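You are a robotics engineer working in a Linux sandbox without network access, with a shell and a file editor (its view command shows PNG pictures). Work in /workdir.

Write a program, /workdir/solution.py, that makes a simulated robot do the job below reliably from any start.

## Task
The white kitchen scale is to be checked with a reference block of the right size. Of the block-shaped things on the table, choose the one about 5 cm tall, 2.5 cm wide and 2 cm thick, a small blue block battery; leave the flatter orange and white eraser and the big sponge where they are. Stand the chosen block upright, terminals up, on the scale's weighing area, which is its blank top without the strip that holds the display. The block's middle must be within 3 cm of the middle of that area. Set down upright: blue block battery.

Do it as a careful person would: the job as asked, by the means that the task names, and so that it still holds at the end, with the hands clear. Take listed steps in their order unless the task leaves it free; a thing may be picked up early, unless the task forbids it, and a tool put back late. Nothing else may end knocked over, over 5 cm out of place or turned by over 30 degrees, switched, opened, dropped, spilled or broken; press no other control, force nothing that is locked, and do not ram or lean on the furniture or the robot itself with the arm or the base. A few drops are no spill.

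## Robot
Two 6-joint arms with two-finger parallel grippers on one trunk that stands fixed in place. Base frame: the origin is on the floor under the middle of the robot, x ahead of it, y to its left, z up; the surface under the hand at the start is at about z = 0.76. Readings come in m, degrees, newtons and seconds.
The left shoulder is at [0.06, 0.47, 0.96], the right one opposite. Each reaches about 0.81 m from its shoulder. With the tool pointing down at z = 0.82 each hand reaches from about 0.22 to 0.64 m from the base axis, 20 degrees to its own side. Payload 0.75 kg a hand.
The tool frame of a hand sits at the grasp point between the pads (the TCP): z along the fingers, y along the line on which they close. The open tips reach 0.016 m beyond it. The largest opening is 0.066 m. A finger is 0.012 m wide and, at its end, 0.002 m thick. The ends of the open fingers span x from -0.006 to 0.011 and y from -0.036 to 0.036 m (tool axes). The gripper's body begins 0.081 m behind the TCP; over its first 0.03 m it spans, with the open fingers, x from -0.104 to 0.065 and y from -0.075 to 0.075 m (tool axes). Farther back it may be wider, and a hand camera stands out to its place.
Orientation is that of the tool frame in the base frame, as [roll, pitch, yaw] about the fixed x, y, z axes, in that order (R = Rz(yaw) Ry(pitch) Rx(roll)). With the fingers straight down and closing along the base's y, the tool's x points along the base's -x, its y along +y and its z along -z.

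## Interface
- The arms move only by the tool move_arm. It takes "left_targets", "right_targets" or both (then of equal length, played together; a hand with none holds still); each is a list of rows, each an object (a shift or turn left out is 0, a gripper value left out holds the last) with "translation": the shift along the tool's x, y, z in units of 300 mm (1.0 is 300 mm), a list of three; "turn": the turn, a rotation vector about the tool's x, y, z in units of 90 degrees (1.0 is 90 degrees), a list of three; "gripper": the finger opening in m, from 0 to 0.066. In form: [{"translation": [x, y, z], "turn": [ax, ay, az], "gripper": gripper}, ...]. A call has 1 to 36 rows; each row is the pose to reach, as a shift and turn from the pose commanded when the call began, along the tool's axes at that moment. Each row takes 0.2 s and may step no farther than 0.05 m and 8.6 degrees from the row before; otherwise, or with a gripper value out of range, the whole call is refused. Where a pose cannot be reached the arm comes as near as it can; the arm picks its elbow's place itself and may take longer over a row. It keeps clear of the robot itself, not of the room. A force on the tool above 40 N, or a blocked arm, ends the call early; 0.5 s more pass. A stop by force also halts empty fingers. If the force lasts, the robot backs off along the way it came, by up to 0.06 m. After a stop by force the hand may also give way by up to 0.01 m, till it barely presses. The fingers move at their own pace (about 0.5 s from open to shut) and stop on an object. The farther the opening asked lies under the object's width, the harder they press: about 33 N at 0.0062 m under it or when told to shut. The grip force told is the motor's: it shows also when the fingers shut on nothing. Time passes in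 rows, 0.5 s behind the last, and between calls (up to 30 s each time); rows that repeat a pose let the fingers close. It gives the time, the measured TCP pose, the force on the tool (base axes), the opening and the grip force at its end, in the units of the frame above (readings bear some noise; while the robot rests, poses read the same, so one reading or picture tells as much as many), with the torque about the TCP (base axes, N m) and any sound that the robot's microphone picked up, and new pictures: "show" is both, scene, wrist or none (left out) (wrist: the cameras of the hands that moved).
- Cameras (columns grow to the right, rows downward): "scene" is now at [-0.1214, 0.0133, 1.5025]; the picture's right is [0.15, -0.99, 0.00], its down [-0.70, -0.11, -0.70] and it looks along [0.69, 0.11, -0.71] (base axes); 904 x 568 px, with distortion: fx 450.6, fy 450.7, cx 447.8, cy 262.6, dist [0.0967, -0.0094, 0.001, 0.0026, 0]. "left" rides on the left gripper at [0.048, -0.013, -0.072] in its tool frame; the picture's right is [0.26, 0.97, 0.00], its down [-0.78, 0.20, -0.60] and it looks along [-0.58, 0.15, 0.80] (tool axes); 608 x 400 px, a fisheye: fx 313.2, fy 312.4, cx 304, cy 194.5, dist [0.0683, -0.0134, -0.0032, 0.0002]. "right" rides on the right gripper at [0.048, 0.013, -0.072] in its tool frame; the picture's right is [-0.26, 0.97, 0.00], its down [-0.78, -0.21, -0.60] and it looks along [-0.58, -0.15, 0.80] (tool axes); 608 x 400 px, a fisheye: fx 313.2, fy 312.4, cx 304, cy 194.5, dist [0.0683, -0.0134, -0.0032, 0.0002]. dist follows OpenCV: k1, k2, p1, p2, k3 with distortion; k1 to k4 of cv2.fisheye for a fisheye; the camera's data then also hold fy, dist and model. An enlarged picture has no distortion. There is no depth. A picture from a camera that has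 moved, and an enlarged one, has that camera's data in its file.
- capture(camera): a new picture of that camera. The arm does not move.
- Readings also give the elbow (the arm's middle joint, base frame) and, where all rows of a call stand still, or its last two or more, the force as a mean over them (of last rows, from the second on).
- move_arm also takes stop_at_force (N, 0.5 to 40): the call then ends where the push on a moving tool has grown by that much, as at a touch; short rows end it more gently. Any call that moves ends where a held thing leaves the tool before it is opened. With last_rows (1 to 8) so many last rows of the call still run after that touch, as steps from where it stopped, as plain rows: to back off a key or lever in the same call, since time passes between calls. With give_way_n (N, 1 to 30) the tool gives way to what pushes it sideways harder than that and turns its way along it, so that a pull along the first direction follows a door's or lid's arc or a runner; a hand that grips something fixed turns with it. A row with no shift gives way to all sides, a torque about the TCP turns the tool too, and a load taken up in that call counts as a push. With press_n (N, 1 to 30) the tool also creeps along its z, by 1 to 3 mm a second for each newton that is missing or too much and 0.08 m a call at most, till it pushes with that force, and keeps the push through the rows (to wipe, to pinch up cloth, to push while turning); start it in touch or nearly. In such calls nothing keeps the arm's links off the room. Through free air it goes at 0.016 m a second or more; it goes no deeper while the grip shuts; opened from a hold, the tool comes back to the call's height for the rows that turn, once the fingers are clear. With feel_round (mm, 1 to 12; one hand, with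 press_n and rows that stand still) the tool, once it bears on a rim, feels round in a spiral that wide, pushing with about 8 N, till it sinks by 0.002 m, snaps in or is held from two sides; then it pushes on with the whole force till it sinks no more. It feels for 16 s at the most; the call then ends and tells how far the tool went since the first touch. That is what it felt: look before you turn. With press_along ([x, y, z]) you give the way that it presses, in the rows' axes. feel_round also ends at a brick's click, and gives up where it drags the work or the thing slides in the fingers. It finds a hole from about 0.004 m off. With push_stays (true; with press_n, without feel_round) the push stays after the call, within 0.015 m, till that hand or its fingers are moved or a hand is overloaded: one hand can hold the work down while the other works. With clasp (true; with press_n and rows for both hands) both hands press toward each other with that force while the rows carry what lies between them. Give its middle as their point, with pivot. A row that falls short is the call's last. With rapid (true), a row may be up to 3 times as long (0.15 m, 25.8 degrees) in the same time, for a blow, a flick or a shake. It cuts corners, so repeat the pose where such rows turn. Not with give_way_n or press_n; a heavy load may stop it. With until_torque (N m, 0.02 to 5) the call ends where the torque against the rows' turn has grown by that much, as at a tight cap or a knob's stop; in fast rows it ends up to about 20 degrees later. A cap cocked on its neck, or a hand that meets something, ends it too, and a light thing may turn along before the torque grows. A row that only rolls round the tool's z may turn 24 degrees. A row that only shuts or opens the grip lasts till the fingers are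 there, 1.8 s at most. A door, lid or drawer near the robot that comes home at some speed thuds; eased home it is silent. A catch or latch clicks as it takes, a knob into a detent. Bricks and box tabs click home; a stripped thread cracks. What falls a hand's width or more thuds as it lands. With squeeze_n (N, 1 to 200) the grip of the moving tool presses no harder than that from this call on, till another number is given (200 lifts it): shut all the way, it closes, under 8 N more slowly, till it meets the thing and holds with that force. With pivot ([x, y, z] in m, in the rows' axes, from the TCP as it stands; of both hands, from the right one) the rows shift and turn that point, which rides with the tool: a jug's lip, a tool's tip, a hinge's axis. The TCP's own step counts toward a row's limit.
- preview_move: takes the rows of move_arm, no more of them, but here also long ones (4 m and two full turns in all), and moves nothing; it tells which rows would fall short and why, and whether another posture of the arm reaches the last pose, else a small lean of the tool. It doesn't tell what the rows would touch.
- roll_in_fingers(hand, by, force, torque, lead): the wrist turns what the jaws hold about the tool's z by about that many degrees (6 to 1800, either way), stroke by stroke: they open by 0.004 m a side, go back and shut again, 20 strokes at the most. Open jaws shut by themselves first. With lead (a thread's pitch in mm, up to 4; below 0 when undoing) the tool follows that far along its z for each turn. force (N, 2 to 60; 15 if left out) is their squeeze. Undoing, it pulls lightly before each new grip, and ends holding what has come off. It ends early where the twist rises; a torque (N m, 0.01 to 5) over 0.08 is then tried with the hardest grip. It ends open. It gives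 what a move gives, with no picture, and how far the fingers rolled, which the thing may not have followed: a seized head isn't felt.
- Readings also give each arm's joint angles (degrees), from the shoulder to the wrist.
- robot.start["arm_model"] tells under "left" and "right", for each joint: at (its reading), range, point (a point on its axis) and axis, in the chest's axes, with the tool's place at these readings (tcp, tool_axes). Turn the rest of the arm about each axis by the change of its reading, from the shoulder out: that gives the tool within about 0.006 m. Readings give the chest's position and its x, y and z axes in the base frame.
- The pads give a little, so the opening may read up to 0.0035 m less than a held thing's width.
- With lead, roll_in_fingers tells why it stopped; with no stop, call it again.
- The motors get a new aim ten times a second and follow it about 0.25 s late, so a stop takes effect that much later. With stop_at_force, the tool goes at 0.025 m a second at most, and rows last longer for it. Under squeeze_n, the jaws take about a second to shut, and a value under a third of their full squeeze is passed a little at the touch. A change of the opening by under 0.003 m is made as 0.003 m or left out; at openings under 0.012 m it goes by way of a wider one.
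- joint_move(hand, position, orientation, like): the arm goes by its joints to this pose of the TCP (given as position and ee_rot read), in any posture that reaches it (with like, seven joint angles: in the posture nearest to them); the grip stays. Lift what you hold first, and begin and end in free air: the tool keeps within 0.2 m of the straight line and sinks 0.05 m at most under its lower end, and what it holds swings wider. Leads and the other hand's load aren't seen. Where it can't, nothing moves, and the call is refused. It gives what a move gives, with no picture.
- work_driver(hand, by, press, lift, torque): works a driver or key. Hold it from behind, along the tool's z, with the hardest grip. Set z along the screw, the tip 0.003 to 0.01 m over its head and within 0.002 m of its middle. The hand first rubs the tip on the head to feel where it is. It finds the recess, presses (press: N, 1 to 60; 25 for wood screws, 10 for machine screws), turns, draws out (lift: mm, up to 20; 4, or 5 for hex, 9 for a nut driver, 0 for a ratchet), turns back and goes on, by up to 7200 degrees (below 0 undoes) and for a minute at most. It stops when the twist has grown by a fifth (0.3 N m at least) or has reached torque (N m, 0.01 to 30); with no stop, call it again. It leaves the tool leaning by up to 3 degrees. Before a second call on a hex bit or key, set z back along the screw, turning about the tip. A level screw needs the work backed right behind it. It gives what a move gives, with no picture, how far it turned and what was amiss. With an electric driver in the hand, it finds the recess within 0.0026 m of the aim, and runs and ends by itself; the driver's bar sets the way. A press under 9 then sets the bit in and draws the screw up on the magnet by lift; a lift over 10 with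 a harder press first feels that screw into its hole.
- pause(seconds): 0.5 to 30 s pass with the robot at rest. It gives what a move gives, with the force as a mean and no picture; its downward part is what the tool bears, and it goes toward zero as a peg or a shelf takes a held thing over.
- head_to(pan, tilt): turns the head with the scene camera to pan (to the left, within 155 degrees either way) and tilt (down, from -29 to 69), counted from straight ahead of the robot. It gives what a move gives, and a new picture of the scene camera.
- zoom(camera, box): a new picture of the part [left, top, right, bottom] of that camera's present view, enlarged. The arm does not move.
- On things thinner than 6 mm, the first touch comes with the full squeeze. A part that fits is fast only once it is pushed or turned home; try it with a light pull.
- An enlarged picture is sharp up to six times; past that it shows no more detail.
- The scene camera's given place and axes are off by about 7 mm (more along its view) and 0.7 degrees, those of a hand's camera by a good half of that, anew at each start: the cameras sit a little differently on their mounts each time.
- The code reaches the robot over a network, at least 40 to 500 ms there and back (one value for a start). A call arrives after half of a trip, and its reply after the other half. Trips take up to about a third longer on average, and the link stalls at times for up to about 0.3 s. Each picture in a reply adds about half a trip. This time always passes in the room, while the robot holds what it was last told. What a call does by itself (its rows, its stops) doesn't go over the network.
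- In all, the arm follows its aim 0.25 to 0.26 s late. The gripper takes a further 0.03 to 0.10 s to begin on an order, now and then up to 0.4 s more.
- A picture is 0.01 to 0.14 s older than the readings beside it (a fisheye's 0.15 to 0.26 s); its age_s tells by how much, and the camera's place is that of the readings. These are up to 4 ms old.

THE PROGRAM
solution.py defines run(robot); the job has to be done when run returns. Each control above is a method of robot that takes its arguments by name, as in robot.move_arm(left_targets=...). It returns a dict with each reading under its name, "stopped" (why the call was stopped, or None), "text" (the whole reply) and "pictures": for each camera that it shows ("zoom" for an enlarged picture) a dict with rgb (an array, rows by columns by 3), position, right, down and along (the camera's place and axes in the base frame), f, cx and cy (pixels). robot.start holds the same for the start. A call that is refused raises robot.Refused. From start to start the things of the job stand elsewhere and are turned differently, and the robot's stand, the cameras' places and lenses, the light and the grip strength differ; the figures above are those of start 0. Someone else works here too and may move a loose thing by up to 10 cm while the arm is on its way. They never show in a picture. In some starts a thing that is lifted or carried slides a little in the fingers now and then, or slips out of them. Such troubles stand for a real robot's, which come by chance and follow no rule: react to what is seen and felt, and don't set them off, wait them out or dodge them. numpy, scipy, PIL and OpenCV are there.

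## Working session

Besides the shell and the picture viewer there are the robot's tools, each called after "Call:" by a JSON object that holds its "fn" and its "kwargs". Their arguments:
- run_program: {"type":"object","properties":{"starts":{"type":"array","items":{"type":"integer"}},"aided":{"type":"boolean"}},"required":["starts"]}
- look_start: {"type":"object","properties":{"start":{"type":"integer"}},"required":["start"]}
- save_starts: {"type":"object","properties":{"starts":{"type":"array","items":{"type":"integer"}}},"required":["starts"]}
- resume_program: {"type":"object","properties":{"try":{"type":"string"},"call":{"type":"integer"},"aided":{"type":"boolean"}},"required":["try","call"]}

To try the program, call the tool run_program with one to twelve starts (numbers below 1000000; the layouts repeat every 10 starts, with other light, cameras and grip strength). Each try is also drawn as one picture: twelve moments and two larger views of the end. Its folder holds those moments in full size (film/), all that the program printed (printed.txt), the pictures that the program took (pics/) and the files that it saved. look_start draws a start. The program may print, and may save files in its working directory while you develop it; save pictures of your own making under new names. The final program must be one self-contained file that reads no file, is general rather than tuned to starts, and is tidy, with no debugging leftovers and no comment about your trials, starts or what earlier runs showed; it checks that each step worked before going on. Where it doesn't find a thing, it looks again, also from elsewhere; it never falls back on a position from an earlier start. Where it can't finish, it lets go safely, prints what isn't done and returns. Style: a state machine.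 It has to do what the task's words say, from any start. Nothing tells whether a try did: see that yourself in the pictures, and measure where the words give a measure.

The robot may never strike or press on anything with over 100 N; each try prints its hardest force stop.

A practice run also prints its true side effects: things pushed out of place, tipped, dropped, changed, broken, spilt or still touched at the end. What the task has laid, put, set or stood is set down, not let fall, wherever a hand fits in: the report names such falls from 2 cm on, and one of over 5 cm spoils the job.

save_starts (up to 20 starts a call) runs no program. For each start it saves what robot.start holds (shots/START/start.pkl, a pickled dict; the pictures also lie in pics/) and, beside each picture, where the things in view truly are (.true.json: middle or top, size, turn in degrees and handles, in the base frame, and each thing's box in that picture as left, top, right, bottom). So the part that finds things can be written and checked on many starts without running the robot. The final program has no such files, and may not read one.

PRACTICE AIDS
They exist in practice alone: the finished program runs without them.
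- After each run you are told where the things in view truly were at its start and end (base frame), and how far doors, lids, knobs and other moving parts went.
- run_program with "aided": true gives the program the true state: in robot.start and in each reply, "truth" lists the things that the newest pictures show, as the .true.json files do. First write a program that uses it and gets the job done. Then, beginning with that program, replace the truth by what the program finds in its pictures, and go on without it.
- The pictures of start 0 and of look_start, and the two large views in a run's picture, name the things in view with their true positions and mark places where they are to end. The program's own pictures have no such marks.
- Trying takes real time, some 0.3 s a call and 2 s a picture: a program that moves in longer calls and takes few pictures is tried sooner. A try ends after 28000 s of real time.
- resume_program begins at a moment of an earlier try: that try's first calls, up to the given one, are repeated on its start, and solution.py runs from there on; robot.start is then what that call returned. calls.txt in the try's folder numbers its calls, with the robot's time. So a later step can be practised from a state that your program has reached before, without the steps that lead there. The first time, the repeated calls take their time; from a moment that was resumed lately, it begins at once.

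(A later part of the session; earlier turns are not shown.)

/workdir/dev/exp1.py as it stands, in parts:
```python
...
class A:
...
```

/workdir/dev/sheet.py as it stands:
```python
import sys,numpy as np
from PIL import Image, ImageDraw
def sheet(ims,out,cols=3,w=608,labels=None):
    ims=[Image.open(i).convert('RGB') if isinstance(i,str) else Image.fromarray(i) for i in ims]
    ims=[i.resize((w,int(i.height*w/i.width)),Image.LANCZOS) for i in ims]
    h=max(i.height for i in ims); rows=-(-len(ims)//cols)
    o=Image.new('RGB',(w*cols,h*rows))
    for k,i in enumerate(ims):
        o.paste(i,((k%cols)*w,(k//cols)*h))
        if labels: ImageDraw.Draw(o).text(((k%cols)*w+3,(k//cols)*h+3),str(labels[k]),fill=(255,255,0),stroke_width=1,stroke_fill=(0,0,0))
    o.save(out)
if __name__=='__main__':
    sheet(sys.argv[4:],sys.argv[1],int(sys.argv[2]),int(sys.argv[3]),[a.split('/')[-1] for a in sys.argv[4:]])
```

View /workdir/dev/a.png

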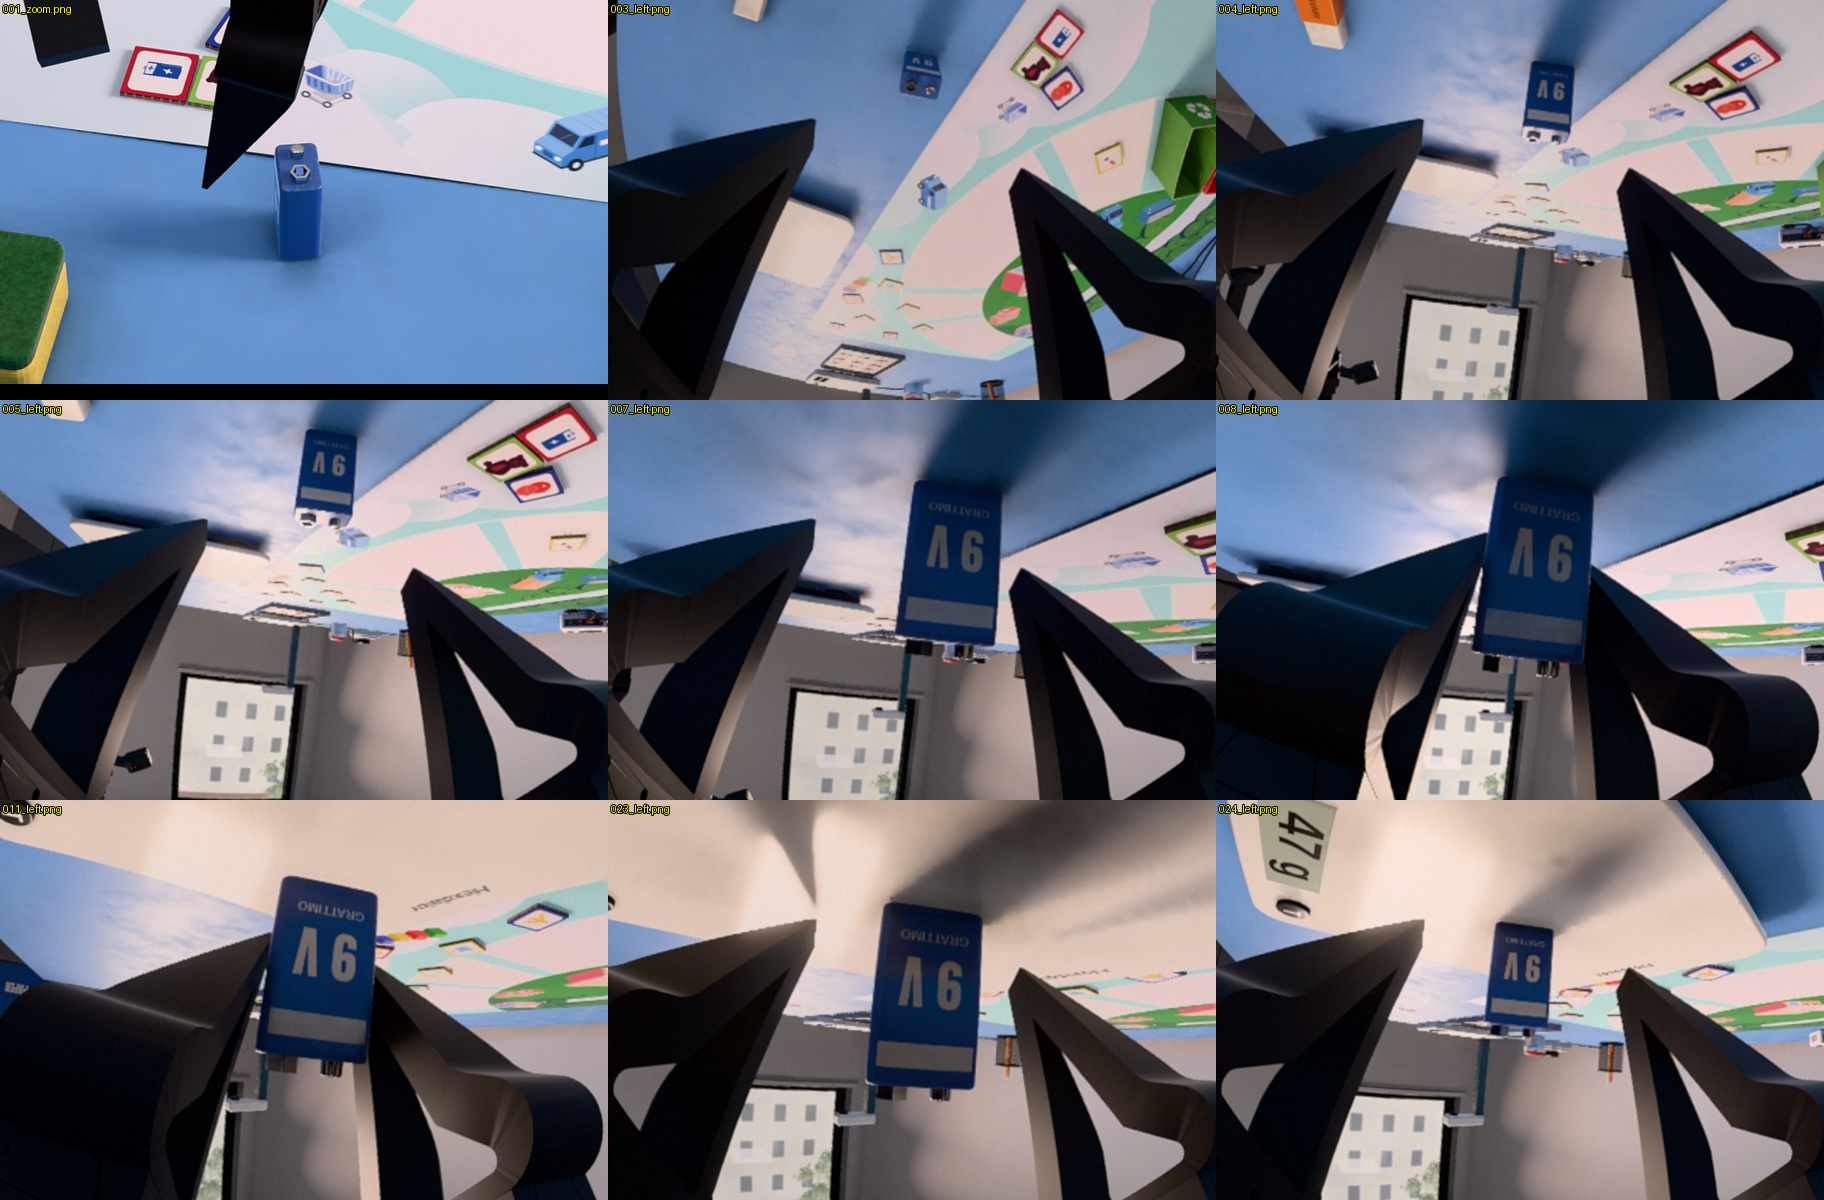

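```bash
cd /workdir; cat > dev/kin.py <<'EOF'
import numpy as np
from scipy.spatial.transform import Rotation as Rot
class Kin:
    def __init__(s,start,h):
        m=start['arm_model'][h]; s.i=[0,1,3,4,5,6]
        s.at=np.array(m['at'])[s.i]; s.pt=np.array(m['point'])[s.i]+start['chest position']; s.ax=np.array(m['axis'])[s.i]
        s.ax/=np.linalg.norm(s.ax,axis=1)[:,None]
        s.p=np.array(m['tcp'])+start['chest position']; s.R=Rot.from_matrix(np.array(m['tool_axes']).T).as_matrix()
    def fk(s,q,jac=False):
        R=np.eye(3);t=np.zeros(3);A=[];P=[]
        for a,p,d in zip(s.ax,s.pt,q-s.at):
            A.append(R@a);P.append(R@p+t)
            r=Rot.from_rotvec(a*np.radians(d)).as_matrix(); t=t+R@(p-r@p); R=R@r
        p=R@s.p+t
        if jac: return p,R@s.R,np.array([np.r_[np.cross(a,p-o),a] for a,o in zip(A,P)]).T
        return p,R@s.R
    def ik(s,p,R,q):
        q=np.array(q,float)
        for _ in range(30):
            p0,R0,J=s.fk(q,True); e=np.r_[p-p0,Rot.from_matrix(R@R0.T).as_rotvec()]
            q+=np.degrees(np.linalg.solve(J.T@J+1e-6*np.eye(6),J.T@e))
        return q
def pose(r,h): return np.array(r[h+'_position']), Rot.from_euler('xyz',r[h+'_ee_rot'],degrees=True).as_matrix()
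EOF
cat > dev/an1.py <<'EOF'
import pickle,sys,numpy as np
sys.path.insert(0,'dev'); from kin import *
np.set_printoptions(precision=2,suppress=True,linewidth=200)
st=pickle.load(open('shots/2/start.pkl','rb')); L=pickle.load(open('runs/003_start2/log.pkl','rb'))
K=Kin(st,'left'); p,R=pose(st,'left')
for name,tag,kw,r in L:
    if 'left_targets' not in kw: continue
    row=kw['left_targets'][-1]
    p=p+R@np.array(row.get('translation',[0,0,0]))*0.3; R=R@Rot.from_rotvec(np.array(row.get('turn',[0,0,0]))*90,degrees=True).as_matrix()
    q=np.array(r['left_joint angles'])[K.i]; pm,Rm=pose(r,'left'); pf,Rf,J=K.fk(q,True)
    qm=K.ik(pm,Rm,q); qc=K.ik(p,R,q)
    tau=J.T@np.r_[r['left_force'],r['left_wrist_torque']]
    b=[o for o in r['truth'] if o['name']=='block battery'] if isinstance(r['truth'],list) else r['truth']
    print(f'{tag:6s}','fk',(pf-pm)*1e3,'cmd-meas',(p-pm)*1e3,'dq',qc-qm,'tau',tau, b[0]['centre'] if b else None)
EOF
python3 dev/an1.py; cat runs/003_start2/calls.txt | head -8
```

```text
view10 fk [0.2  0.47 0.16] cmd-meas [ 2.6   0.87 -2.83] dq [-0.13  0.4  -0.17 -0.26 -0.32 -0.19] tau [ 0.53  2.57  6.5  -0.2   4.66  0.  ] [0.507, 0.115, 0.784]
pre12  fk [-0.22  0.06 -0.02] cmd-meas [ 2.81  3.82 11.65] dq [-0.48 -1.73  0.74  0.66 -0.45 -0.68] tau [-1.79  1.58 -3.33  0.58 -2.08 -0.03] [0.507, 0.115, 0.784]
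pre6   fk [-0.24  0.52 -0.63] cmd-meas [ 2.72 -0.49 -2.47] dq [ 0.14  0.49 -0.56 -0.52 -0.59  0.14] tau [ 1.17 -0.87  3.26 -0.73  2.12 -0.06] [0.507, 0.115, 0.784]
pre6b  fk [ 0.27  0.07 -0.32] cmd-meas [ 2.85  0.74 -3.19] dq [-0.04  0.6  -0.73 -1.12 -0.26  0.42] tau [ 1.29 -0.52  3.81 -0.7   2.3   0.05] [0.507, 0.115, 0.784]
at     fk [-0.12 -0.14  0.02] cmd-meas [ 3.14 -0.77 -3.52] dq [ 0.14  0.68 -0.79 -0.63 -0.65  0.36] tau [ 1.18 -0.64  3.71 -0.63  2.32  0.05] [0.507, 0.115, 0.784]
close  fk [0.52 0.21 0.22] cmd-meas [ 2.04  0.53 -3.02] dq [-0.09  0.57 -0.61 -0.64 -0.04  0.31] tau [-0.52 -2.5  -0.78  0.05  0.59 -0.09] [0.5, 0.114, 0.784]
lift   fk [-0.45 -0.06 -0.3 ] cmd-meas [ 4.58 -2.2  20.57] dq [-0.05 -2.04 -0.24 -0.64  0.32  0.28] tau [-1.12  4.34  0.4  -0.19 -1.68  0.04] [0.497, 0.117, 0.801]
over   fk [0.32 0.39 0.07] cmd-meas [-2.27 -0.72 -0.28] dq [ 0.27 -0.41  1.03 -0.63 -0.95  0.59] tau [-0.31  1.37  5.06  0.02  3.76  0.04] [0.438, -0.15, 0.85]
over2  fk [0.13 0.36 0.15] cmd-meas [-2.7   0.59 -6.21] dq [ 0.08  0.07  0.95  0.58 -0.75 -0.46] tau [-0.58 -3.93 -3.09 -0.03 -1.2   0.05] [0.434, -0.151, 0.827]
down   fk [ 0.12  0.41 -0.42] cmd-meas [-2.81  0.5  -6.21] dq [ 0.09  0.09  0.91  0.56 -0.73 -0.44] tau [-0.4  -3.74 -2.42 -0.03 -0.66  0.02] [0.434, -0.15, 0.824]
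down   fk [0.47 0.51 0.05] cmd-meas [-2.03 -0.1  -3.41] dq [ 0.06 -0.03  0.75  0.61 -0.75 -0.52] tau [-0.89  0.2   3.03 -0.12  2.55 -0.01] [0.433, -0.15, 0.818]
down   fk [ 0.18  0.38 -0.67] cmd-meas [-2.44 -0.01 -4.31] dq [ 0.08  0.02  0.77  0.58 -0.73 -0.46] tau [ 0.42 -3.9  -3.5   0.11 -1.51  0.05] [0.433, -0.15, 0.816]
down   fk [ 0.49  0.32 -0.57] cmd-meas [-1.75 -0.71 -3.41] dq [ 0.06  0.09  0.6   0.61 -0.93 -0.5 ] tau [-0.25 -1.69  1.07  0.03  1.61  0.06] [0.433, -0.15, 0.812]
down   fk [ 0.34  0.34 -0.28] cmd-meas [-1.76 -0.92 -2.8 ] dq [ 0.07  0.04  0.63  0.59 -1.01 -0.48] tau [-0.46 -0.89  2.07  0.05  2.22  0.09] [0.432, -0.149, 0.808]
down   fk [0.39 0.28 0.04] cmd-meas [-1.66 -1.05 -1.4 ] dq [ 0.07 -0.1   0.7   0.6  -1.03 -0.49] tau [-0.68  0.05  3.3  -0.    2.91  0.07] [0.432, -0.149, 0.804]
down   fk [0.34 0.65 0.16] cmd-meas [-2.06 -0.07 -4.  ] dq [ 0.06  0.05  0.71  0.64 -0.79 -0.54] tau [-1.06 -1.41  0.63 -0.14  1.17 -0.01] [0.432, -0.15, 0.804]
down   fk [-0.38  0.06 -0.74] cmd-meas [-2.17  0.52 -6.6 ] dq [ 0.04  0.32  0.54  0.68 -0.59 -0.6 ] tau [-0.46 -3.92 -1.14 -0.    0.43  0.04] [0.433, -0.151, 0.803]
down   fk [-0.31 -0.12  0.35] cmd-meas [-2.58  1.13 -9.5 ] dq [ 0.05  0.43  0.83  0.59 -0.9  -0.58] tau [-0.52 -2.02  1.96 -0.01  2.44  0.05] [0.433, -0.151, 0.803]
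down   fk [-0.29 -0.36  0.58] cmd-meas [ -3.     1.64 -12.5 ] dq [ 0.06  0.72  0.7   0.59 -0.75 -0.57] tau [-0.62 -3.11  2.04 -0.06  2.85  0.01] [0.433, -0.152, 0.803]
open   fk [-0.31 -0.04 -0.47] cmd-meas [-2.1   0.74 -5.4 ] dq [ 0.04  0.09  0.81  0.56 -0.74 -0.63] tau [-0.07  0.08  4.08  0.04  3.2   0.01] [0.434, -0.152, 0.802]
back   fk [ 0.31  0.28 -0.23] cmd-meas [ 0.13 -2.58 24.14] dq [ 0.03 -2.5   0.88  0.69 -0.52 -1.09] tau [-0.44  0.99 -4.49  0.07 -2.45  0.11] [0.433, -0.151, 0.802]
1 0.3 s zoom
2 2.7 s move_arm
3 5.6 s move_arm
4 7.5 s move_arm
5 8.7 s move_arm
6 9.8 s move_arm
7 11.2 s move_arm
8 12.9 s move_arm
```

```bash
cd /workdir; cat > dev/exp2.py <<'EOF'
import numpy as np, pickle
from scipy.spatial.transform import Rotation as Rot
np.set_printoptions(precision=2,suppress=True,linewidth=200)
LOG=[]
UP=np.array([0,0,1.])
def rz(a): c,s=np.cos(a),np.sin(a); return np.array([[c,-s,0],[s,c,0],[0,0,1]])
def ry(a): c,s=np.cos(a),np.sin(a); return np.array([[c,0,s],[0,1,0],[-s,0,c]])
def tool(az,tilt): return rz(az)@ry(np.pi-tilt)
class Link:
    def __init__(s,robot): s.robot=robot; s.last=robot.start; LOG.append(('start','',{},robot.start))
    def call(s,name,tag='',**kw):
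        r=getattr(s.robot,name)(**kw)
        LOG.append((name,tag,kw,r))
        if 'left_position' in r: s.last=r
        return r
class Arm:
    def __init__(s,link,side):
        s.link,s.side=link,side; st=link.robot.start; m=st['arm_model'][side]
        P=np.array(m['point'])+st['chest position']; s.sh=P[1]
        s.l1,s.l2,s.l3=[np.linalg.norm(v) for v in (P[3]-P[1],P[5]-P[3],np.array(m['tcp'])-m['point'][5])]
        s.aim=s.pose()
        s.lag=np.radians([[-.15,-2.1,-.6,-.6,-.7,-.5],[.15,.3,.8,.6,.5,.5]])
    def pose(s): r=s.link.last; return np.array(r[s.side+'_position']), Rot.from_euler('xyz',r[s.side+'_ee_rot'],degrees=True).as_matrix()
    def ik(s,p,R):
        w=p-s.l3*R[:,2]-s.sh; d=np.linalg.norm(w); a=np.arctan2(w[1],w[0])
        b=np.arccos(np.clip((d*d-s.l1**2-s.l2**2)/(2*s.l1*s.l2),-1,1))
        sh=np.arccos(w[2]/d)-np.arctan2(s.l2*np.sin(b),s.l1+s.l2*np.cos(b))
        M=(rz(a)@ry(sh+b)).T@R
        return np.array([a,sh,b,np.arctan2(M[1,2],M[0,2]),np.arccos(np.clip(M[2,2],-1,1)),np.arctan2(M[2,1],-M[2,0])])
    def fk(s,q):
        U=rz(q[0])@ry(q[1]); F=U@ry(q[2]); R=F@rz(q[3])@ry(q[4])@rz(q[5])
        return s.sh+s.l1*U[:,2]+s.l2*F[:,2]+s.l3*R[:,2],R
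    def jmove(s,p,R,tag=''):
        r=s.link.call('joint_move',tag,hand=s.side,position=list(map(float,p)),orientation=Rot.from_matrix(R).as_euler('xyz',degrees=True).tolist())
        s.aim=(p,R); print(tag,'t',r['time_s'],(s.pose()[0]-p)*1e3,np.degrees(s.ik(p,R)-s.ik(*s.pose())),r[s.side+'_joint angles'])
    def go(s,p,R,grip=None,step=0.02,joint=False,tag='',hold=1,**kw):
        p0,R0=s.pose(); q0=s.ik(p0,R0); q1=s.ik(p,R)
        w=Rot.from_matrix(R0.T@R).as_rotvec()
        n=int(max(1,np.ceil(np.linalg.norm(p-p0)/step),np.ceil(np.degrees(np.linalg.norm(w))/5)))
        qs=[q0+(q1-q0)*k/n if joint else s.ik(p0+(p-p0)*k/n,R0@Rot.from_rotvec(w*k/n).as_matrix()) for k in range(1,n+1)]
        off=s.ik(*s.aim)-q0; prev=q0; rows=[]; pa,Ra=s.aim; moved=np.zeros(6)
        for q in qs:
            d=q-prev; big=np.abs(d)>np.radians(0.05)
            off=np.where(big,np.where(d>0,s.lag[1],s.lag[0]),off); moved=np.where(big,np.where(d*moved>0,moved+d,d),moved); prev=np.where(big,q,prev)
            pc,Rc=s.fk(q+off)
            rows.append(dict(translation=(Ra.T@(pc-pa)/0.3).tolist(),turn=(Rot.from_matrix(Ra.T@Rc).as_rotvec(degrees=True)/90).tolist()))
            if grip is not None: rows[-1]['gripper']=grip
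        rows+=[rows[-1]]*hold
        r=s.link.call('move_arm',tag,**{s.side+'_targets':rows},**kw)
        s.aim=(pc,Rc); qm=s.ik(*s.pose()); e=s.ik(*s.aim)-qm
        if r['stopped']: s.aim=s.pose(); print('STOP',r['text'])
        b=find(r,'block battery')
        print(f'{tag:6s}','t',r['time_s'],'err',(s.pose()[0]-p)*1e3,'e',np.degrees(e),'mv',np.round(np.degrees(moved)),'gap',r[s.side+'_finger_gap'],b and (np.round((b['centre']-s.pose()[0])*1e3),b['yaw'],b['tilt']))
        return r
def find(r,name):
    return next((o for o in r.get('truth',[]) if o['name']==name),None)
def zoom(L,c,half,tag):
    P=L.scene; d=np.array(c)-P['position']; cx=P['cx']+P['f']*(d@P['right'])/(d@P['along']); cy=P['cy']+P['f']*(d@P['down'])/(d@P['along'])
    h=half*P['f']/np.linalg.norm(d)
    return L.call('zoom',tag,camera='scene',box=[int(cx-h*1.59),int(cy-h),int(cx+h*1.59),int(cy+h)])
def run(robot):
    L=Link(robot); a=Arm(L,'left'); ra=Arm(L,'right')
    try:
        ra.jmove(np.array([0.32,-0.42,1.03]),tool(0.2,0),'parkR'); a.jmove(np.array([0.32,0.42,1.03]),tool(-0.2,0),'parkL')
        r=L.call('head_to','survey',pan=0,tilt=50); L.scene=r['pictures']['scene']
        for attempt in range(3):
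            b=find(r,'block battery'); pan=find(r,'kitchen scale pan'); print(b,pan)
            zoom(L,b['centre'],0.07,'bat')
            c=np.array(b['centre']); az0=np.degrees(np.arctan2(c[1]-.47,c[0]-.06))
            az=np.radians(az0+((b['yaw']-az0+45)%90-45)); T=np.radians(45)
            R=tool(az,T); g=c+[0,0,0.011]
            a.go(g-R[:,2]*0.10+UP*0.02,R,joint=True,step=0.025,tag='pre',grip=0.05)
            r=a.go(g-R[:,2]*0.07,R,tag='pre7',show='both')
            b2=find(r,'block battery')
            if b2 and np.linalg.norm(b2['centre']-c)<0.01: break
            print('MOVED',b,b2)
            a.go(np.array([0.32,0.42,1.03]),tool(-0.2,0),joint=True,step=0.025,tag='park'); r=L.call('capture','survey',camera='scene')
        r=a.go(g,R,tag='at',step=0.012,show='wrist')
        r=L.call('move_arm','close',left_targets=[dict(gripper=0.0)]*2,show='wrist'); print(find(r,'block battery'),r['left_finger_gap'],r['left_finger_force'])
        r=a.go(a.pose()[0]+[0,0,0.035],R,tag='lift',step=0.012,show='both')
        pan=find(r,'kitchen scale pan') or pan
        t=np.array(pan['top'])+[0,0,0.035]; az2=np.arctan2(t[1]-.47,t[0]-.06); R2=tool(az2,T)
        if r['left_finger_gap']>0.01 and not r['stopped']:
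            r=a.go(t+[0,0,0.017],R2,tag='over',step=0.02,show='both')
        if r['left_finger_gap']>0.01 and not r['stopped']:
            r=a.go(t+[0,0,0.008],R2,tag='low',step=0.005)
            for k in range(8):
                p,Rn=a.pose(); r=a.go(np.r_[t[:2],p[2]-0.004],R2,tag='down',hold=0)
                if p[2]-a.pose()[0][2]<0.0015: break
            r=L.call('move_arm','open',left_targets=[dict(gripper=0.05)]*2,show='wrist'); print(find(r,'block battery'),r['left_position'])
        else:
            r=L.call('move_arm','lost',left_targets=[dict(gripper=0.05)]*2,show='both'); print('LOST',find(r,'block battery'))
        p,Rn=a.pose()
        r=a.go(p-Rn[:,2]*0.08,Rn,tag='back',step=0.015,show='wrist')
        a.go(np.array([0.32,0.42,1.03]),tool(-0.2,0),joint=True,step=0.025,tag='park'); r=L.call('capture','final',camera='scene')
        b=find(r,'block battery'); print(b)
        if b: zoom(L,b['centre'],0.07,'bat')
    finally:
        pickle.dump(LOG,open('log.pkl','wb'))
EOF
cp dev/exp2.py solution.py
```

```text
(no output)
```

Call:
{"fn": "run_program", "kwargs": {"starts": [0,5,7], "aided": true}}

```text
start 0: the program crashed; ended at 20 s after 12 calls; force stops 0; side effects: none; picture: runs/004_start0/film.png
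truly, at the start (base frame, m): block battery middle [0.379, 0.098, 0.784], turned -36.0 degrees; kitchen scale pan top [0.438, -0.05, 0.778], turned -90.0 degrees; kitchen scale tare button middle [0.334, -0.105, 0.779], slid to -0.0 (shut 0.0, open 0.002); pencil eraser middle [0.37, 0.23, 0.766], turned -90.0 degrees; kitchen scale middle [0.42, -0.05, 0.769], turned -90.0 degrees; sponge middle [0.43, 0.35, 0.776]; teddy card middle [0.588, 0.261, 0.762], turned -92.0 degrees; battery card middle [0.589, 0.292, 0.762], turned -91.0 degrees; tomato card middle [0.622, 0.258, 0.762], turned -105.0 degrees; light bulb card middle [0.59, -0.165, 0.762], turned -57.0 degrees; banana peel card middle [0.595, -0.025, 0.762], turned -59.0 degrees; cracked cup card middle [0.625, -0.095, 0.762], turned -89.0 degrees; bottle card middle [0.635, -0.235, 0.762], turned -119.0 degrees; apple core card middle [0.6, -0.3, 0.762], turned -82.0 degrees; cigarette end card middle [0.725, 0.23, 0.762], turned -121.0 degrees; toothbrush card middle [0.685, -0.155, 0.762], turned -99.0 degrees
truly, at the end (base frame, m): block battery middle [0.39, 0.082, 0.784], turned -43.0 degrees; kitchen scale pan top [0.438, -0.05, 0.778], turned -90.0 degrees; pencil eraser middle [0.37, 0.23, 0.766], turned -90.0 degrees; kitchen scale middle [0.42, -0.05, 0.769], turned -90.0 degrees; kitchen scale tare button middle [0.334, -0.105, 0.779], slid to -0.0 (shut 0.0, open 0.002); sponge middle [0.43, 0.35, 0.776]; teddy card middle [0.588, 0.261, 0.762], turned -92.0 degrees; battery card middle [0.589, 0.292, 0.762], turned -91.0 degrees; banana peel card middle [0.595, -0.025, 0.762], turned -59.0 degrees; tomato card middle [0.622, 0.258, 0.762], turned -105.0 degrees; apple core card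 middle [0.6, -0.3, 0.762], turned -82.0 degrees; cracked cup card middle [0.625, -0.095, 0.762], turned -89.0 degrees; light bulb card middle [0.59, -0.165, 0.762], turned -57.0 degrees; fish bone card middle [0.671, -0.427, 0.763], turned -83.0 degrees; cigarette end card middle [0.725, 0.23, 0.762], turned -121.0 degrees; plaster card middle [0.671, -0.476, 0.763], turned -89.0 degrees
truly, parts that move: kitchen scale tare button slides from 0 (shut) to 2 (open) mm: -0 at the start, -0 to -0 on the way, -0 at the end
parkR t 1.9 [ 1.4  1.7 -6.5] [-0.39 -1.61  0.19  0.11 -0.27 -0.26] [11.3, -15.8, 0.0, 113.8, -0.2, 83.7, -0.3]
parkL t 3.3 [ 1.5 -1.3 -5.8] [ 0.22 -1.53  0.25 -0.01 -0.32  0.28] [11.2, -15.9, 0.0, 113.8, -0.1, 83.8, -0.2]
{'name': 'block battery', 'centre': [0.379, 0.098, 0.784], 'size': [0.026, 0.018, 0.048], 'yaw': -36.0, 'tilt': 0, 'foot_top_z': [0.76, 0.808]} {'name': 'kitchen scale pan', 'top': [0.438, -0.05, 0.778], 'size': [0.146, 0.14], 'yaw': -90.0}
pre    t 8.5 err [-5.99  2.14 -6.21] e [ 0.47  0.05  0.07  1.13 -0.81 -0.29] mv [ -48.   22.   19.   94.  -68. -112.] gap 0.0499 (array([ 63., -44., -95.]), -36.0, 0)
pre7   t 9.9 err [-1.06  1.11 -4.2 ] e [ 0.17 -0.21 -0.77 -0.18  0.41  0.29] mv [  2.   9.  -4.  25.   1. -24.] gap 0.0499 (array([ 41., -30., -56.]), -36.0, 0)
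at     t 12.2 err [-0.4  2.8 -4.2] e [-0.06 -0.09 -0.89 -0.43  0.4   0.27] mv [  3.  13. -11.  13.   0. -11.] gap 0.0499 (array([ 10., -15.,  -7.]), -47.0, 0)
{'name': 'block battery', 'centre': [0.39, 0.082, 0.784], 'size': [0.026, 0.018, 0.048], 'yaw': -43.0, 'tilt': 0, 'foot_top_z': [0.76, 0.808]} 0.0 25.3
lift   t 15.4 err [-4.5  5.  -6.9] e [ 0.2  -2.3   0.06  0.91 -0.37 -0.72] mv [  0.  -6.   0. -14.  -4.  15.] gap 0.0 (array([ 15., -23., -35.]), -43.0, 0)
LOST {'name': 'block battery', 'centre': [0.39, 0.082, 0.784], 'size': [0.026, 0.018, 0.048], 'yaw': -43.0, 'tilt': 0, 'foot_top_z': [0.76, 0.808]}
back   t 19.3 err [-2.96  4.66 -2.63] e [-0.03 -1.78 -0.24 -1.79  0.24  1.99] mv [ -3. -16.  10. -27.   1.  25.] gap 0.0499 (array([ 63., -60., -91.]), -43.0, 0)
Traceback (most recent call last):
  File "solution.py", line 95, in run
    a.go(np.array([0.32,0.42,1.03]),tool(-0.2,0),joint=True,step=0.025,tag='park'); r=L.call('capture','final',camera='scene')
    ~~~~^^^^^^^^^^^^^^^^^^^^^^^^^^^^^^^^^^^^^^^^^^^^^^^^^^^^^^^^^^^^^^^^^^^^^^^^^^
  File "solution.py", line 49, in go
    r=s.link.call('move_arm',tag,**{s.side+'_targets':rows},**kw)
  File "solution.py", line 12, in call
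    r=getattr(s.robot,name)(**kw)
Refused: row 1 steps farther than a row can; nothing moved

start 5: the program crashed; ended at 5 s after 5 calls; force stops 0; side effects: none; picture: runs/004_start5/film.png
truly, at the start (base frame, m): block battery middle [0.421, 0.17, 0.784], turned -112.0 degrees; kitchen scale pan top [0.438, -0.15, 0.778], turned -90.0 degrees; kitchen scale tare button middle [0.334, -0.205, 0.779], slid to -0.0 (shut 0.0, open 0.002); pencil eraser middle [0.37, 0.13, 0.766], turned -90.0 degrees; kitchen scale middle [0.42, -0.15, 0.769], turned -90.0 degrees; sponge middle [0.43, 0.25, 0.776]; banana peel card middle [0.595, -0.125, 0.762], turned -59.0 degrees; teddy card middle [0.588, 0.161, 0.762], turned -92.0 degrees; battery card middle [0.589, 0.192, 0.762], turned -91.0 degrees; light bulb card middle [0.59, -0.265, 0.762], turned -57.0 degrees; tomato card middle [0.622, 0.158, 0.762], turned -105.0 degrees; cracked cup card middle [0.625, -0.195, 0.762], turned -89.0 degrees
truly, at the end (base frame, m): block battery middle [0.421, 0.17, 0.784], turned -112.0 degrees; kitchen scale pan top [0.438, -0.15, 0.778], turned -90.0 degrees; sponge middle [0.43, 0.25, 0.776]; kitchen scale tare button middle [0.334, -0.205, 0.779], slid to -0.0 (shut 0.0, open 0.002); kitchen scale middle [0.42, -0.15, 0.769], turned -90.0 degrees; apple core card middle [0.6, -0.4, 0.762], turned -82.0 degrees; pencil eraser middle [0.37, 0.13, 0.766], turned -90.0 degrees; light bulb card middle [0.59, -0.265, 0.762], turned -57.0 degrees; bottle card middle [0.635, -0.335, 0.762], turned -119.0 degrees; battery card middle [0.589, 0.192, 0.762], turned -91.0 degrees
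truly, parts that move: kitchen scale tare button slides from 0 (shut) to 2 (open) mm: -0 at the start, -0 to -0 on the way, -0 at the end
parkR t 1.7 [ 2.4  1.  -6.4] [-0.27 -1.77  0.35  0.21 -0.28 -0.25] [11.1, -15.7, 0.0, 113.7, -0.2, 83.8, -0.4]
parkL t 3.3 [ 1.5 -1.6 -5.6] [ 0.35 -1.4   0.18 -0.1  -0.17  0.62] [11.3, -16.0, 0.0, 113.8, -0.1, 83.6, 0.0]
{'name': 'block battery', 'centre': [0.421, 0.17, 0.784], 'size': [0.026, 0.018, 0.048], 'yaw': -112.0, 'tilt': 0, 'foot_top_z': [0.76, 0.808]} {'name': 'kitchen scale pan', 'top': [0.438, -0.15, 0.778], 'size': [0.146, 0.14], 'yaw': -90.0}
Traceback (most recent call last):
  File "solution.py", line 72, in run
    a.go(g-R[:,2]*0.10+UP*0.02,R,joint=True,step=0.025,tag='pre',grip=0.05)
    ~~~~^^^^^^^^^^^^^^^^^^^^^^^^^^^^^^^^^^^^^^^^^^^^^^^^^^^^^^^^^^^^^^^^^^^
  File "solution.py", line 49, in go
    r=s.link.call('move_arm',tag,**{s.side+'_targets':rows},**kw)
  File "solution.py", line 12, in call
    r=getattr(s.robot,name)(**kw)
Refused: row 1 steps farther than a row can; nothing moved

start 7: the program crashed; ended at 8 s after 5 calls; force stops 0; side effects: none; picture: runs/004_start7/film.png
truly, at the start (base frame, m): block battery middle [0.506, 0.204, 0.784], turned -19.0 degrees; kitchen scale pan top [0.438, -0.1, 0.778], turned -90.0 degrees; sponge middle [0.43, 0.3, 0.776]; kitchen scale tare button middle [0.334, -0.155, 0.779], slid to -0.0 (shut 0.0, open 0.002); pencil eraser middle [0.37, 0.18, 0.766], turned -90.0 degrees; kitchen scale middle [0.42, -0.1, 0.769], turned -90.0 degrees; battery card middle [0.589, 0.242, 0.762], turned -91.0 degrees; teddy card middle [0.588, 0.211, 0.762], turned -92.0 degrees; tomato card middle [0.622, 0.208, 0.762], turned -105.0 degrees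; banana peel card middle [0.595, -0.075, 0.762], turned -59.0 degrees; cigarette end card middle [0.725, 0.18, 0.762], turned -121.0 degrees; light bulb card middle [0.59, -0.215, 0.762], turned -57.0 degrees; cracked cup card middle [0.625, -0.145, 0.762], turned -89.0 degrees; green recycling bin middle [0.775, 0.247, 0.785], turned -139.0 degrees; bottle card middle [0.635, -0.285, 0.762], turned -119.0 degrees; red hazardous waste bin middle [0.823, 0.279, 0.785], turned -152.0 degrees
truly, at the end (base frame, m): block battery middle [0.506, 0.204, 0.784], turned -19.0 degrees; kitchen scale pan top [0.438, -0.1, 0.778], turned -90.0 degrees; sponge middle [0.43, 0.3, 0.776]; pencil eraser middle [0.37, 0.18, 0.766], turned -90.0 degrees; kitchen scale tare button middle [0.334, -0.155, 0.779], slid to -0.0 (shut 0.0, open 0.002); apple core card middle [0.6, -0.35, 0.762], turned -82.0 degrees; battery card middle [0.589, 0.242, 0.762], turned -91.0 degrees; kitchen scale middle [0.42, -0.1, 0.769], turned -90.0 degrees; teddy card middle [0.588, 0.211, 0.762], turned -92.0 degrees; light bulb card middle [0.59, -0.215, 0.762], turned -57.0 degrees; bottle card middle [0.635, -0.285, 0.762], turned -119.0 degrees; fish bone card middle [0.671, -0.477, 0.763], turned -83.0 degrees; plaster card middle [0.671, -0.526, 0.763], turned -89.0 degrees
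truly, parts that move: kitchen scale tare button slides from 0 (shut) to 2 (open) mm: -0 at the start, -0 to -0 on the way, -0 at the end
parkR t 2.1 [ 1.2  1.2 -6.1] [-0.21 -1.41  0.09  0.01 -0.17 -0.27] [11.1, -16.0, 0.0, 113.9, 0.0, 83.7, -0.3]
parkL t 4.0 [ 3.5 -2.3 -6.1] [ 0.34 -1.75  0.4  -0.    0.05  0.6 ] [11.2, -15.7, 0.0, 113.7, 0.0, 83.4, 0.0]
{'name': 'block battery', 'centre': [0.506, 0.204, 0.784], 'size': [0.026, 0.018, 0.048], 'yaw': -19.0, 'tilt': 0, 'foot_top_z': [0.76, 0.808]} {'name': 'kitchen scale pan', 'top': [0.438, -0.1, 0.778], 'size': [0.146, 0.14], 'yaw': -90.0}
Traceback (most recent call last):
  File "solution.py", line 72, in run
    a.go(g-R[:,2]*0.10+UP*0.02,R,joint=True,step=0.025,tag='pre',grip=0.05)
    ~~~~^^^^^^^^^^^^^^^^^^^^^^^^^^^^^^^^^^^^^^^^^^^^^^^^^^^^^^^^^^^^^^^^^^^
  File "solution.py", line 49, in go
    r=s.link.call('move_arm',tag,**{s.side+'_targets':rows},**kw)
  File "solution.py", line 12, in call
    r=getattr(s.robot,name)(**kw)
Refused: row 1 steps farther than a row can; nothing moved
```

```bash
cd /workdir; p=runs/004_start0/pics; ls $p/*.png | tr '\n' ' '; python3 dev/sheet.py dev/a.png 3 500 $p/00[5-9]_left.png $p/01*_left.png $p/004_zoom.png
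```

```text
runs/004_start0/pics/000_left.png runs/004_start0/pics/000_right.png runs/004_start0/pics/000_scene.png runs/004_start0/pics/003_scene.png runs/004_start0/pics/004_zoom.png runs/004_start0/pics/006_left.png runs/004_start0/pics/006_scene.png runs/004_start0/pics/007_left.png runs/004_start0/pics/008_left.png runs/004_start0/pics/009_left.png runs/004_start0/pics/009_scene.png runs/004_start0/pics/010_left.png runs/004_start0/pics/010_scene.png runs/004_start0/pics/011_left.png 
```

View /workdir/dev/a.png

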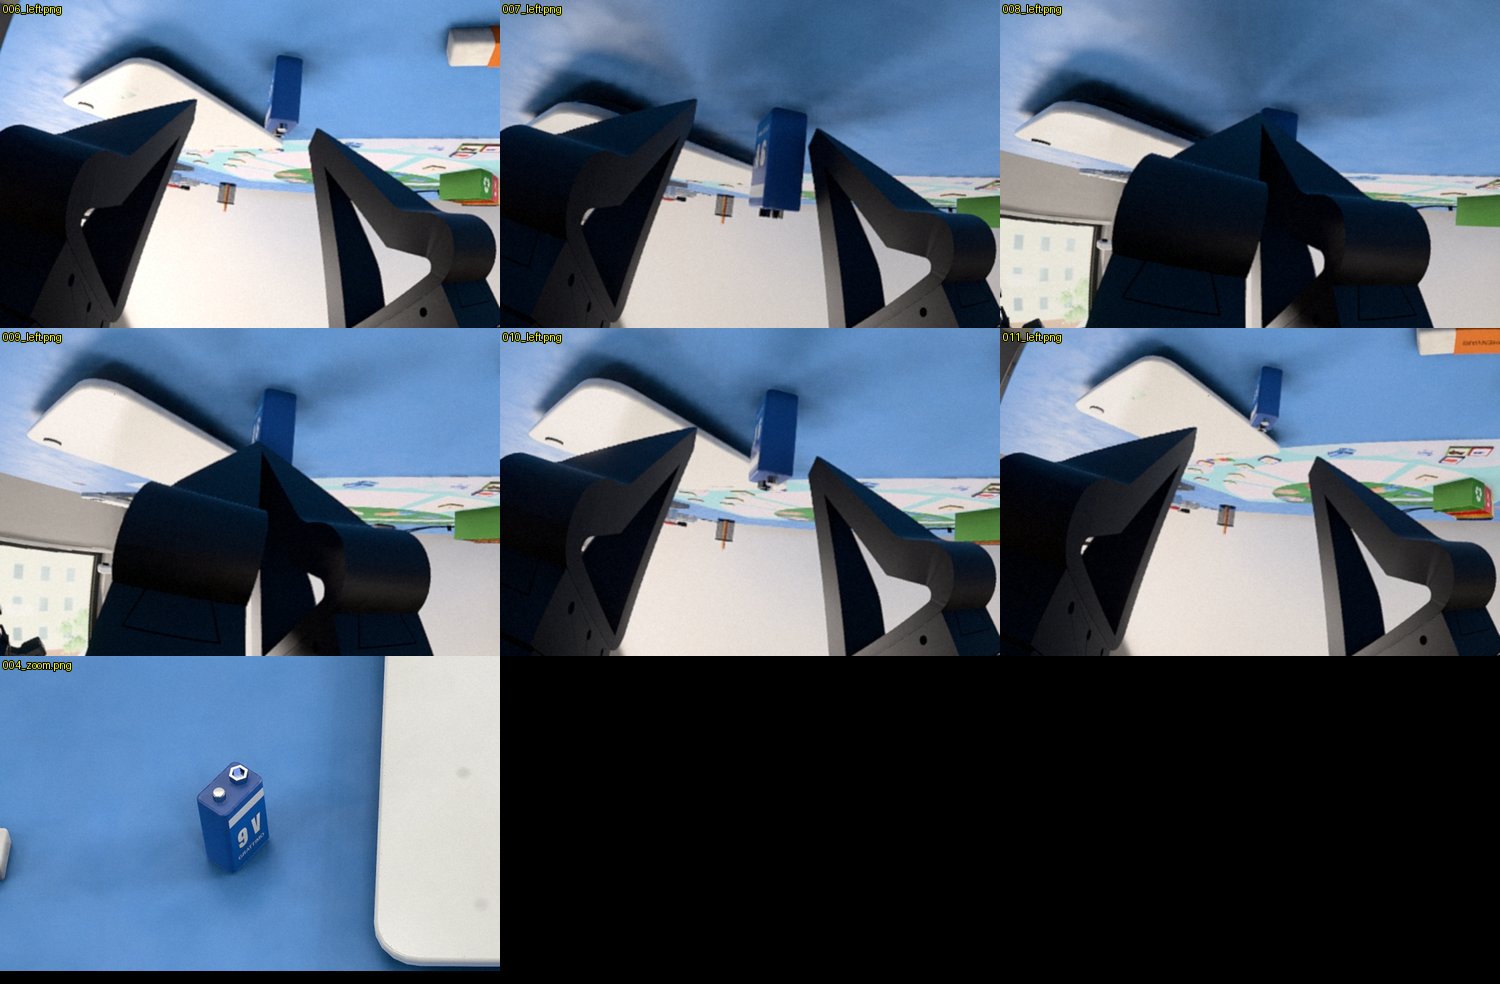

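```bash
cd /workdir; python3 - <<'EOF'
s=open('dev/exp2.py').read()
old=s[s.index("            rows.append(dict(translation"):s.index("        s.aim=(pc,Rc); qm")]
new='''            pl,Rl=path[-1]; wl=Rot.from_matrix(Rl.T@Rc).as_rotvec()
            m=int(max(1,np.ceil(np.linalg.norm(pc-pl)/0.045),np.ceil(np.degrees(np.linalg.norm(wl))/8)))
            path+=[(pl+(pc-pl)*k/m,Rl@Rot.from_rotvec(wl*k/m).as_matrix()) for k in range(1,m+1)]
        path=path[1:]+[path[-1]]*hold
        while path:
            part,path=path[:30],path[30:]; pa,Ra=s.aim
            rows=[dict(translation=(Ra.T@(pc-pa)/0.3).tolist(),turn=(Rot.from_matrix(Ra.T@Rc).as_rotvec(degrees=True)/90).tolist(),**({} if grip is None else dict(gripper=grip))) for pc,Rc in part]
            r=s.link.call('move_arm',tag,**{s.side+'_targets':rows},**({} if path else kw)); s.aim=part[-1]
            if r['stopped']: break
'''
s=s.replace(old,new).replace("rows=[]; pa,Ra=s.aim; moved","path=[s.aim]; moved").replace("        s.aim=(pc,Rc); qm","        qm")
s=s.replace("""        r=a.go(g,R,tag='at',step=0.012,show='wrist')
""","""        for d in (0.05,0.035,0.02): a.go(g-R[:,2]*d,R,tag='in',step=0.012,**(dict(show='wrist') if d==0.035 else {}))
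        r=a.go(g,R,tag='at',step=0.012,show='wrist')
""").replace("grip=0.05)","grip=0.06)").replace("gripper=0.05)","gripper=0.06)")
s=s.replace("b and (np.round((b['centre']-s.pose()[0])*1e3),b['yaw'],b['tilt'])","b and f\"{b['centre']} {np.round((b['centre']-s.pose()[0])*1e3)} {b['yaw']} {b['tilt']}\"")
open('dev/exp2.py','w').write(s)
EOF
cp dev/exp2.py solution.py
```

```text
(no output)
```

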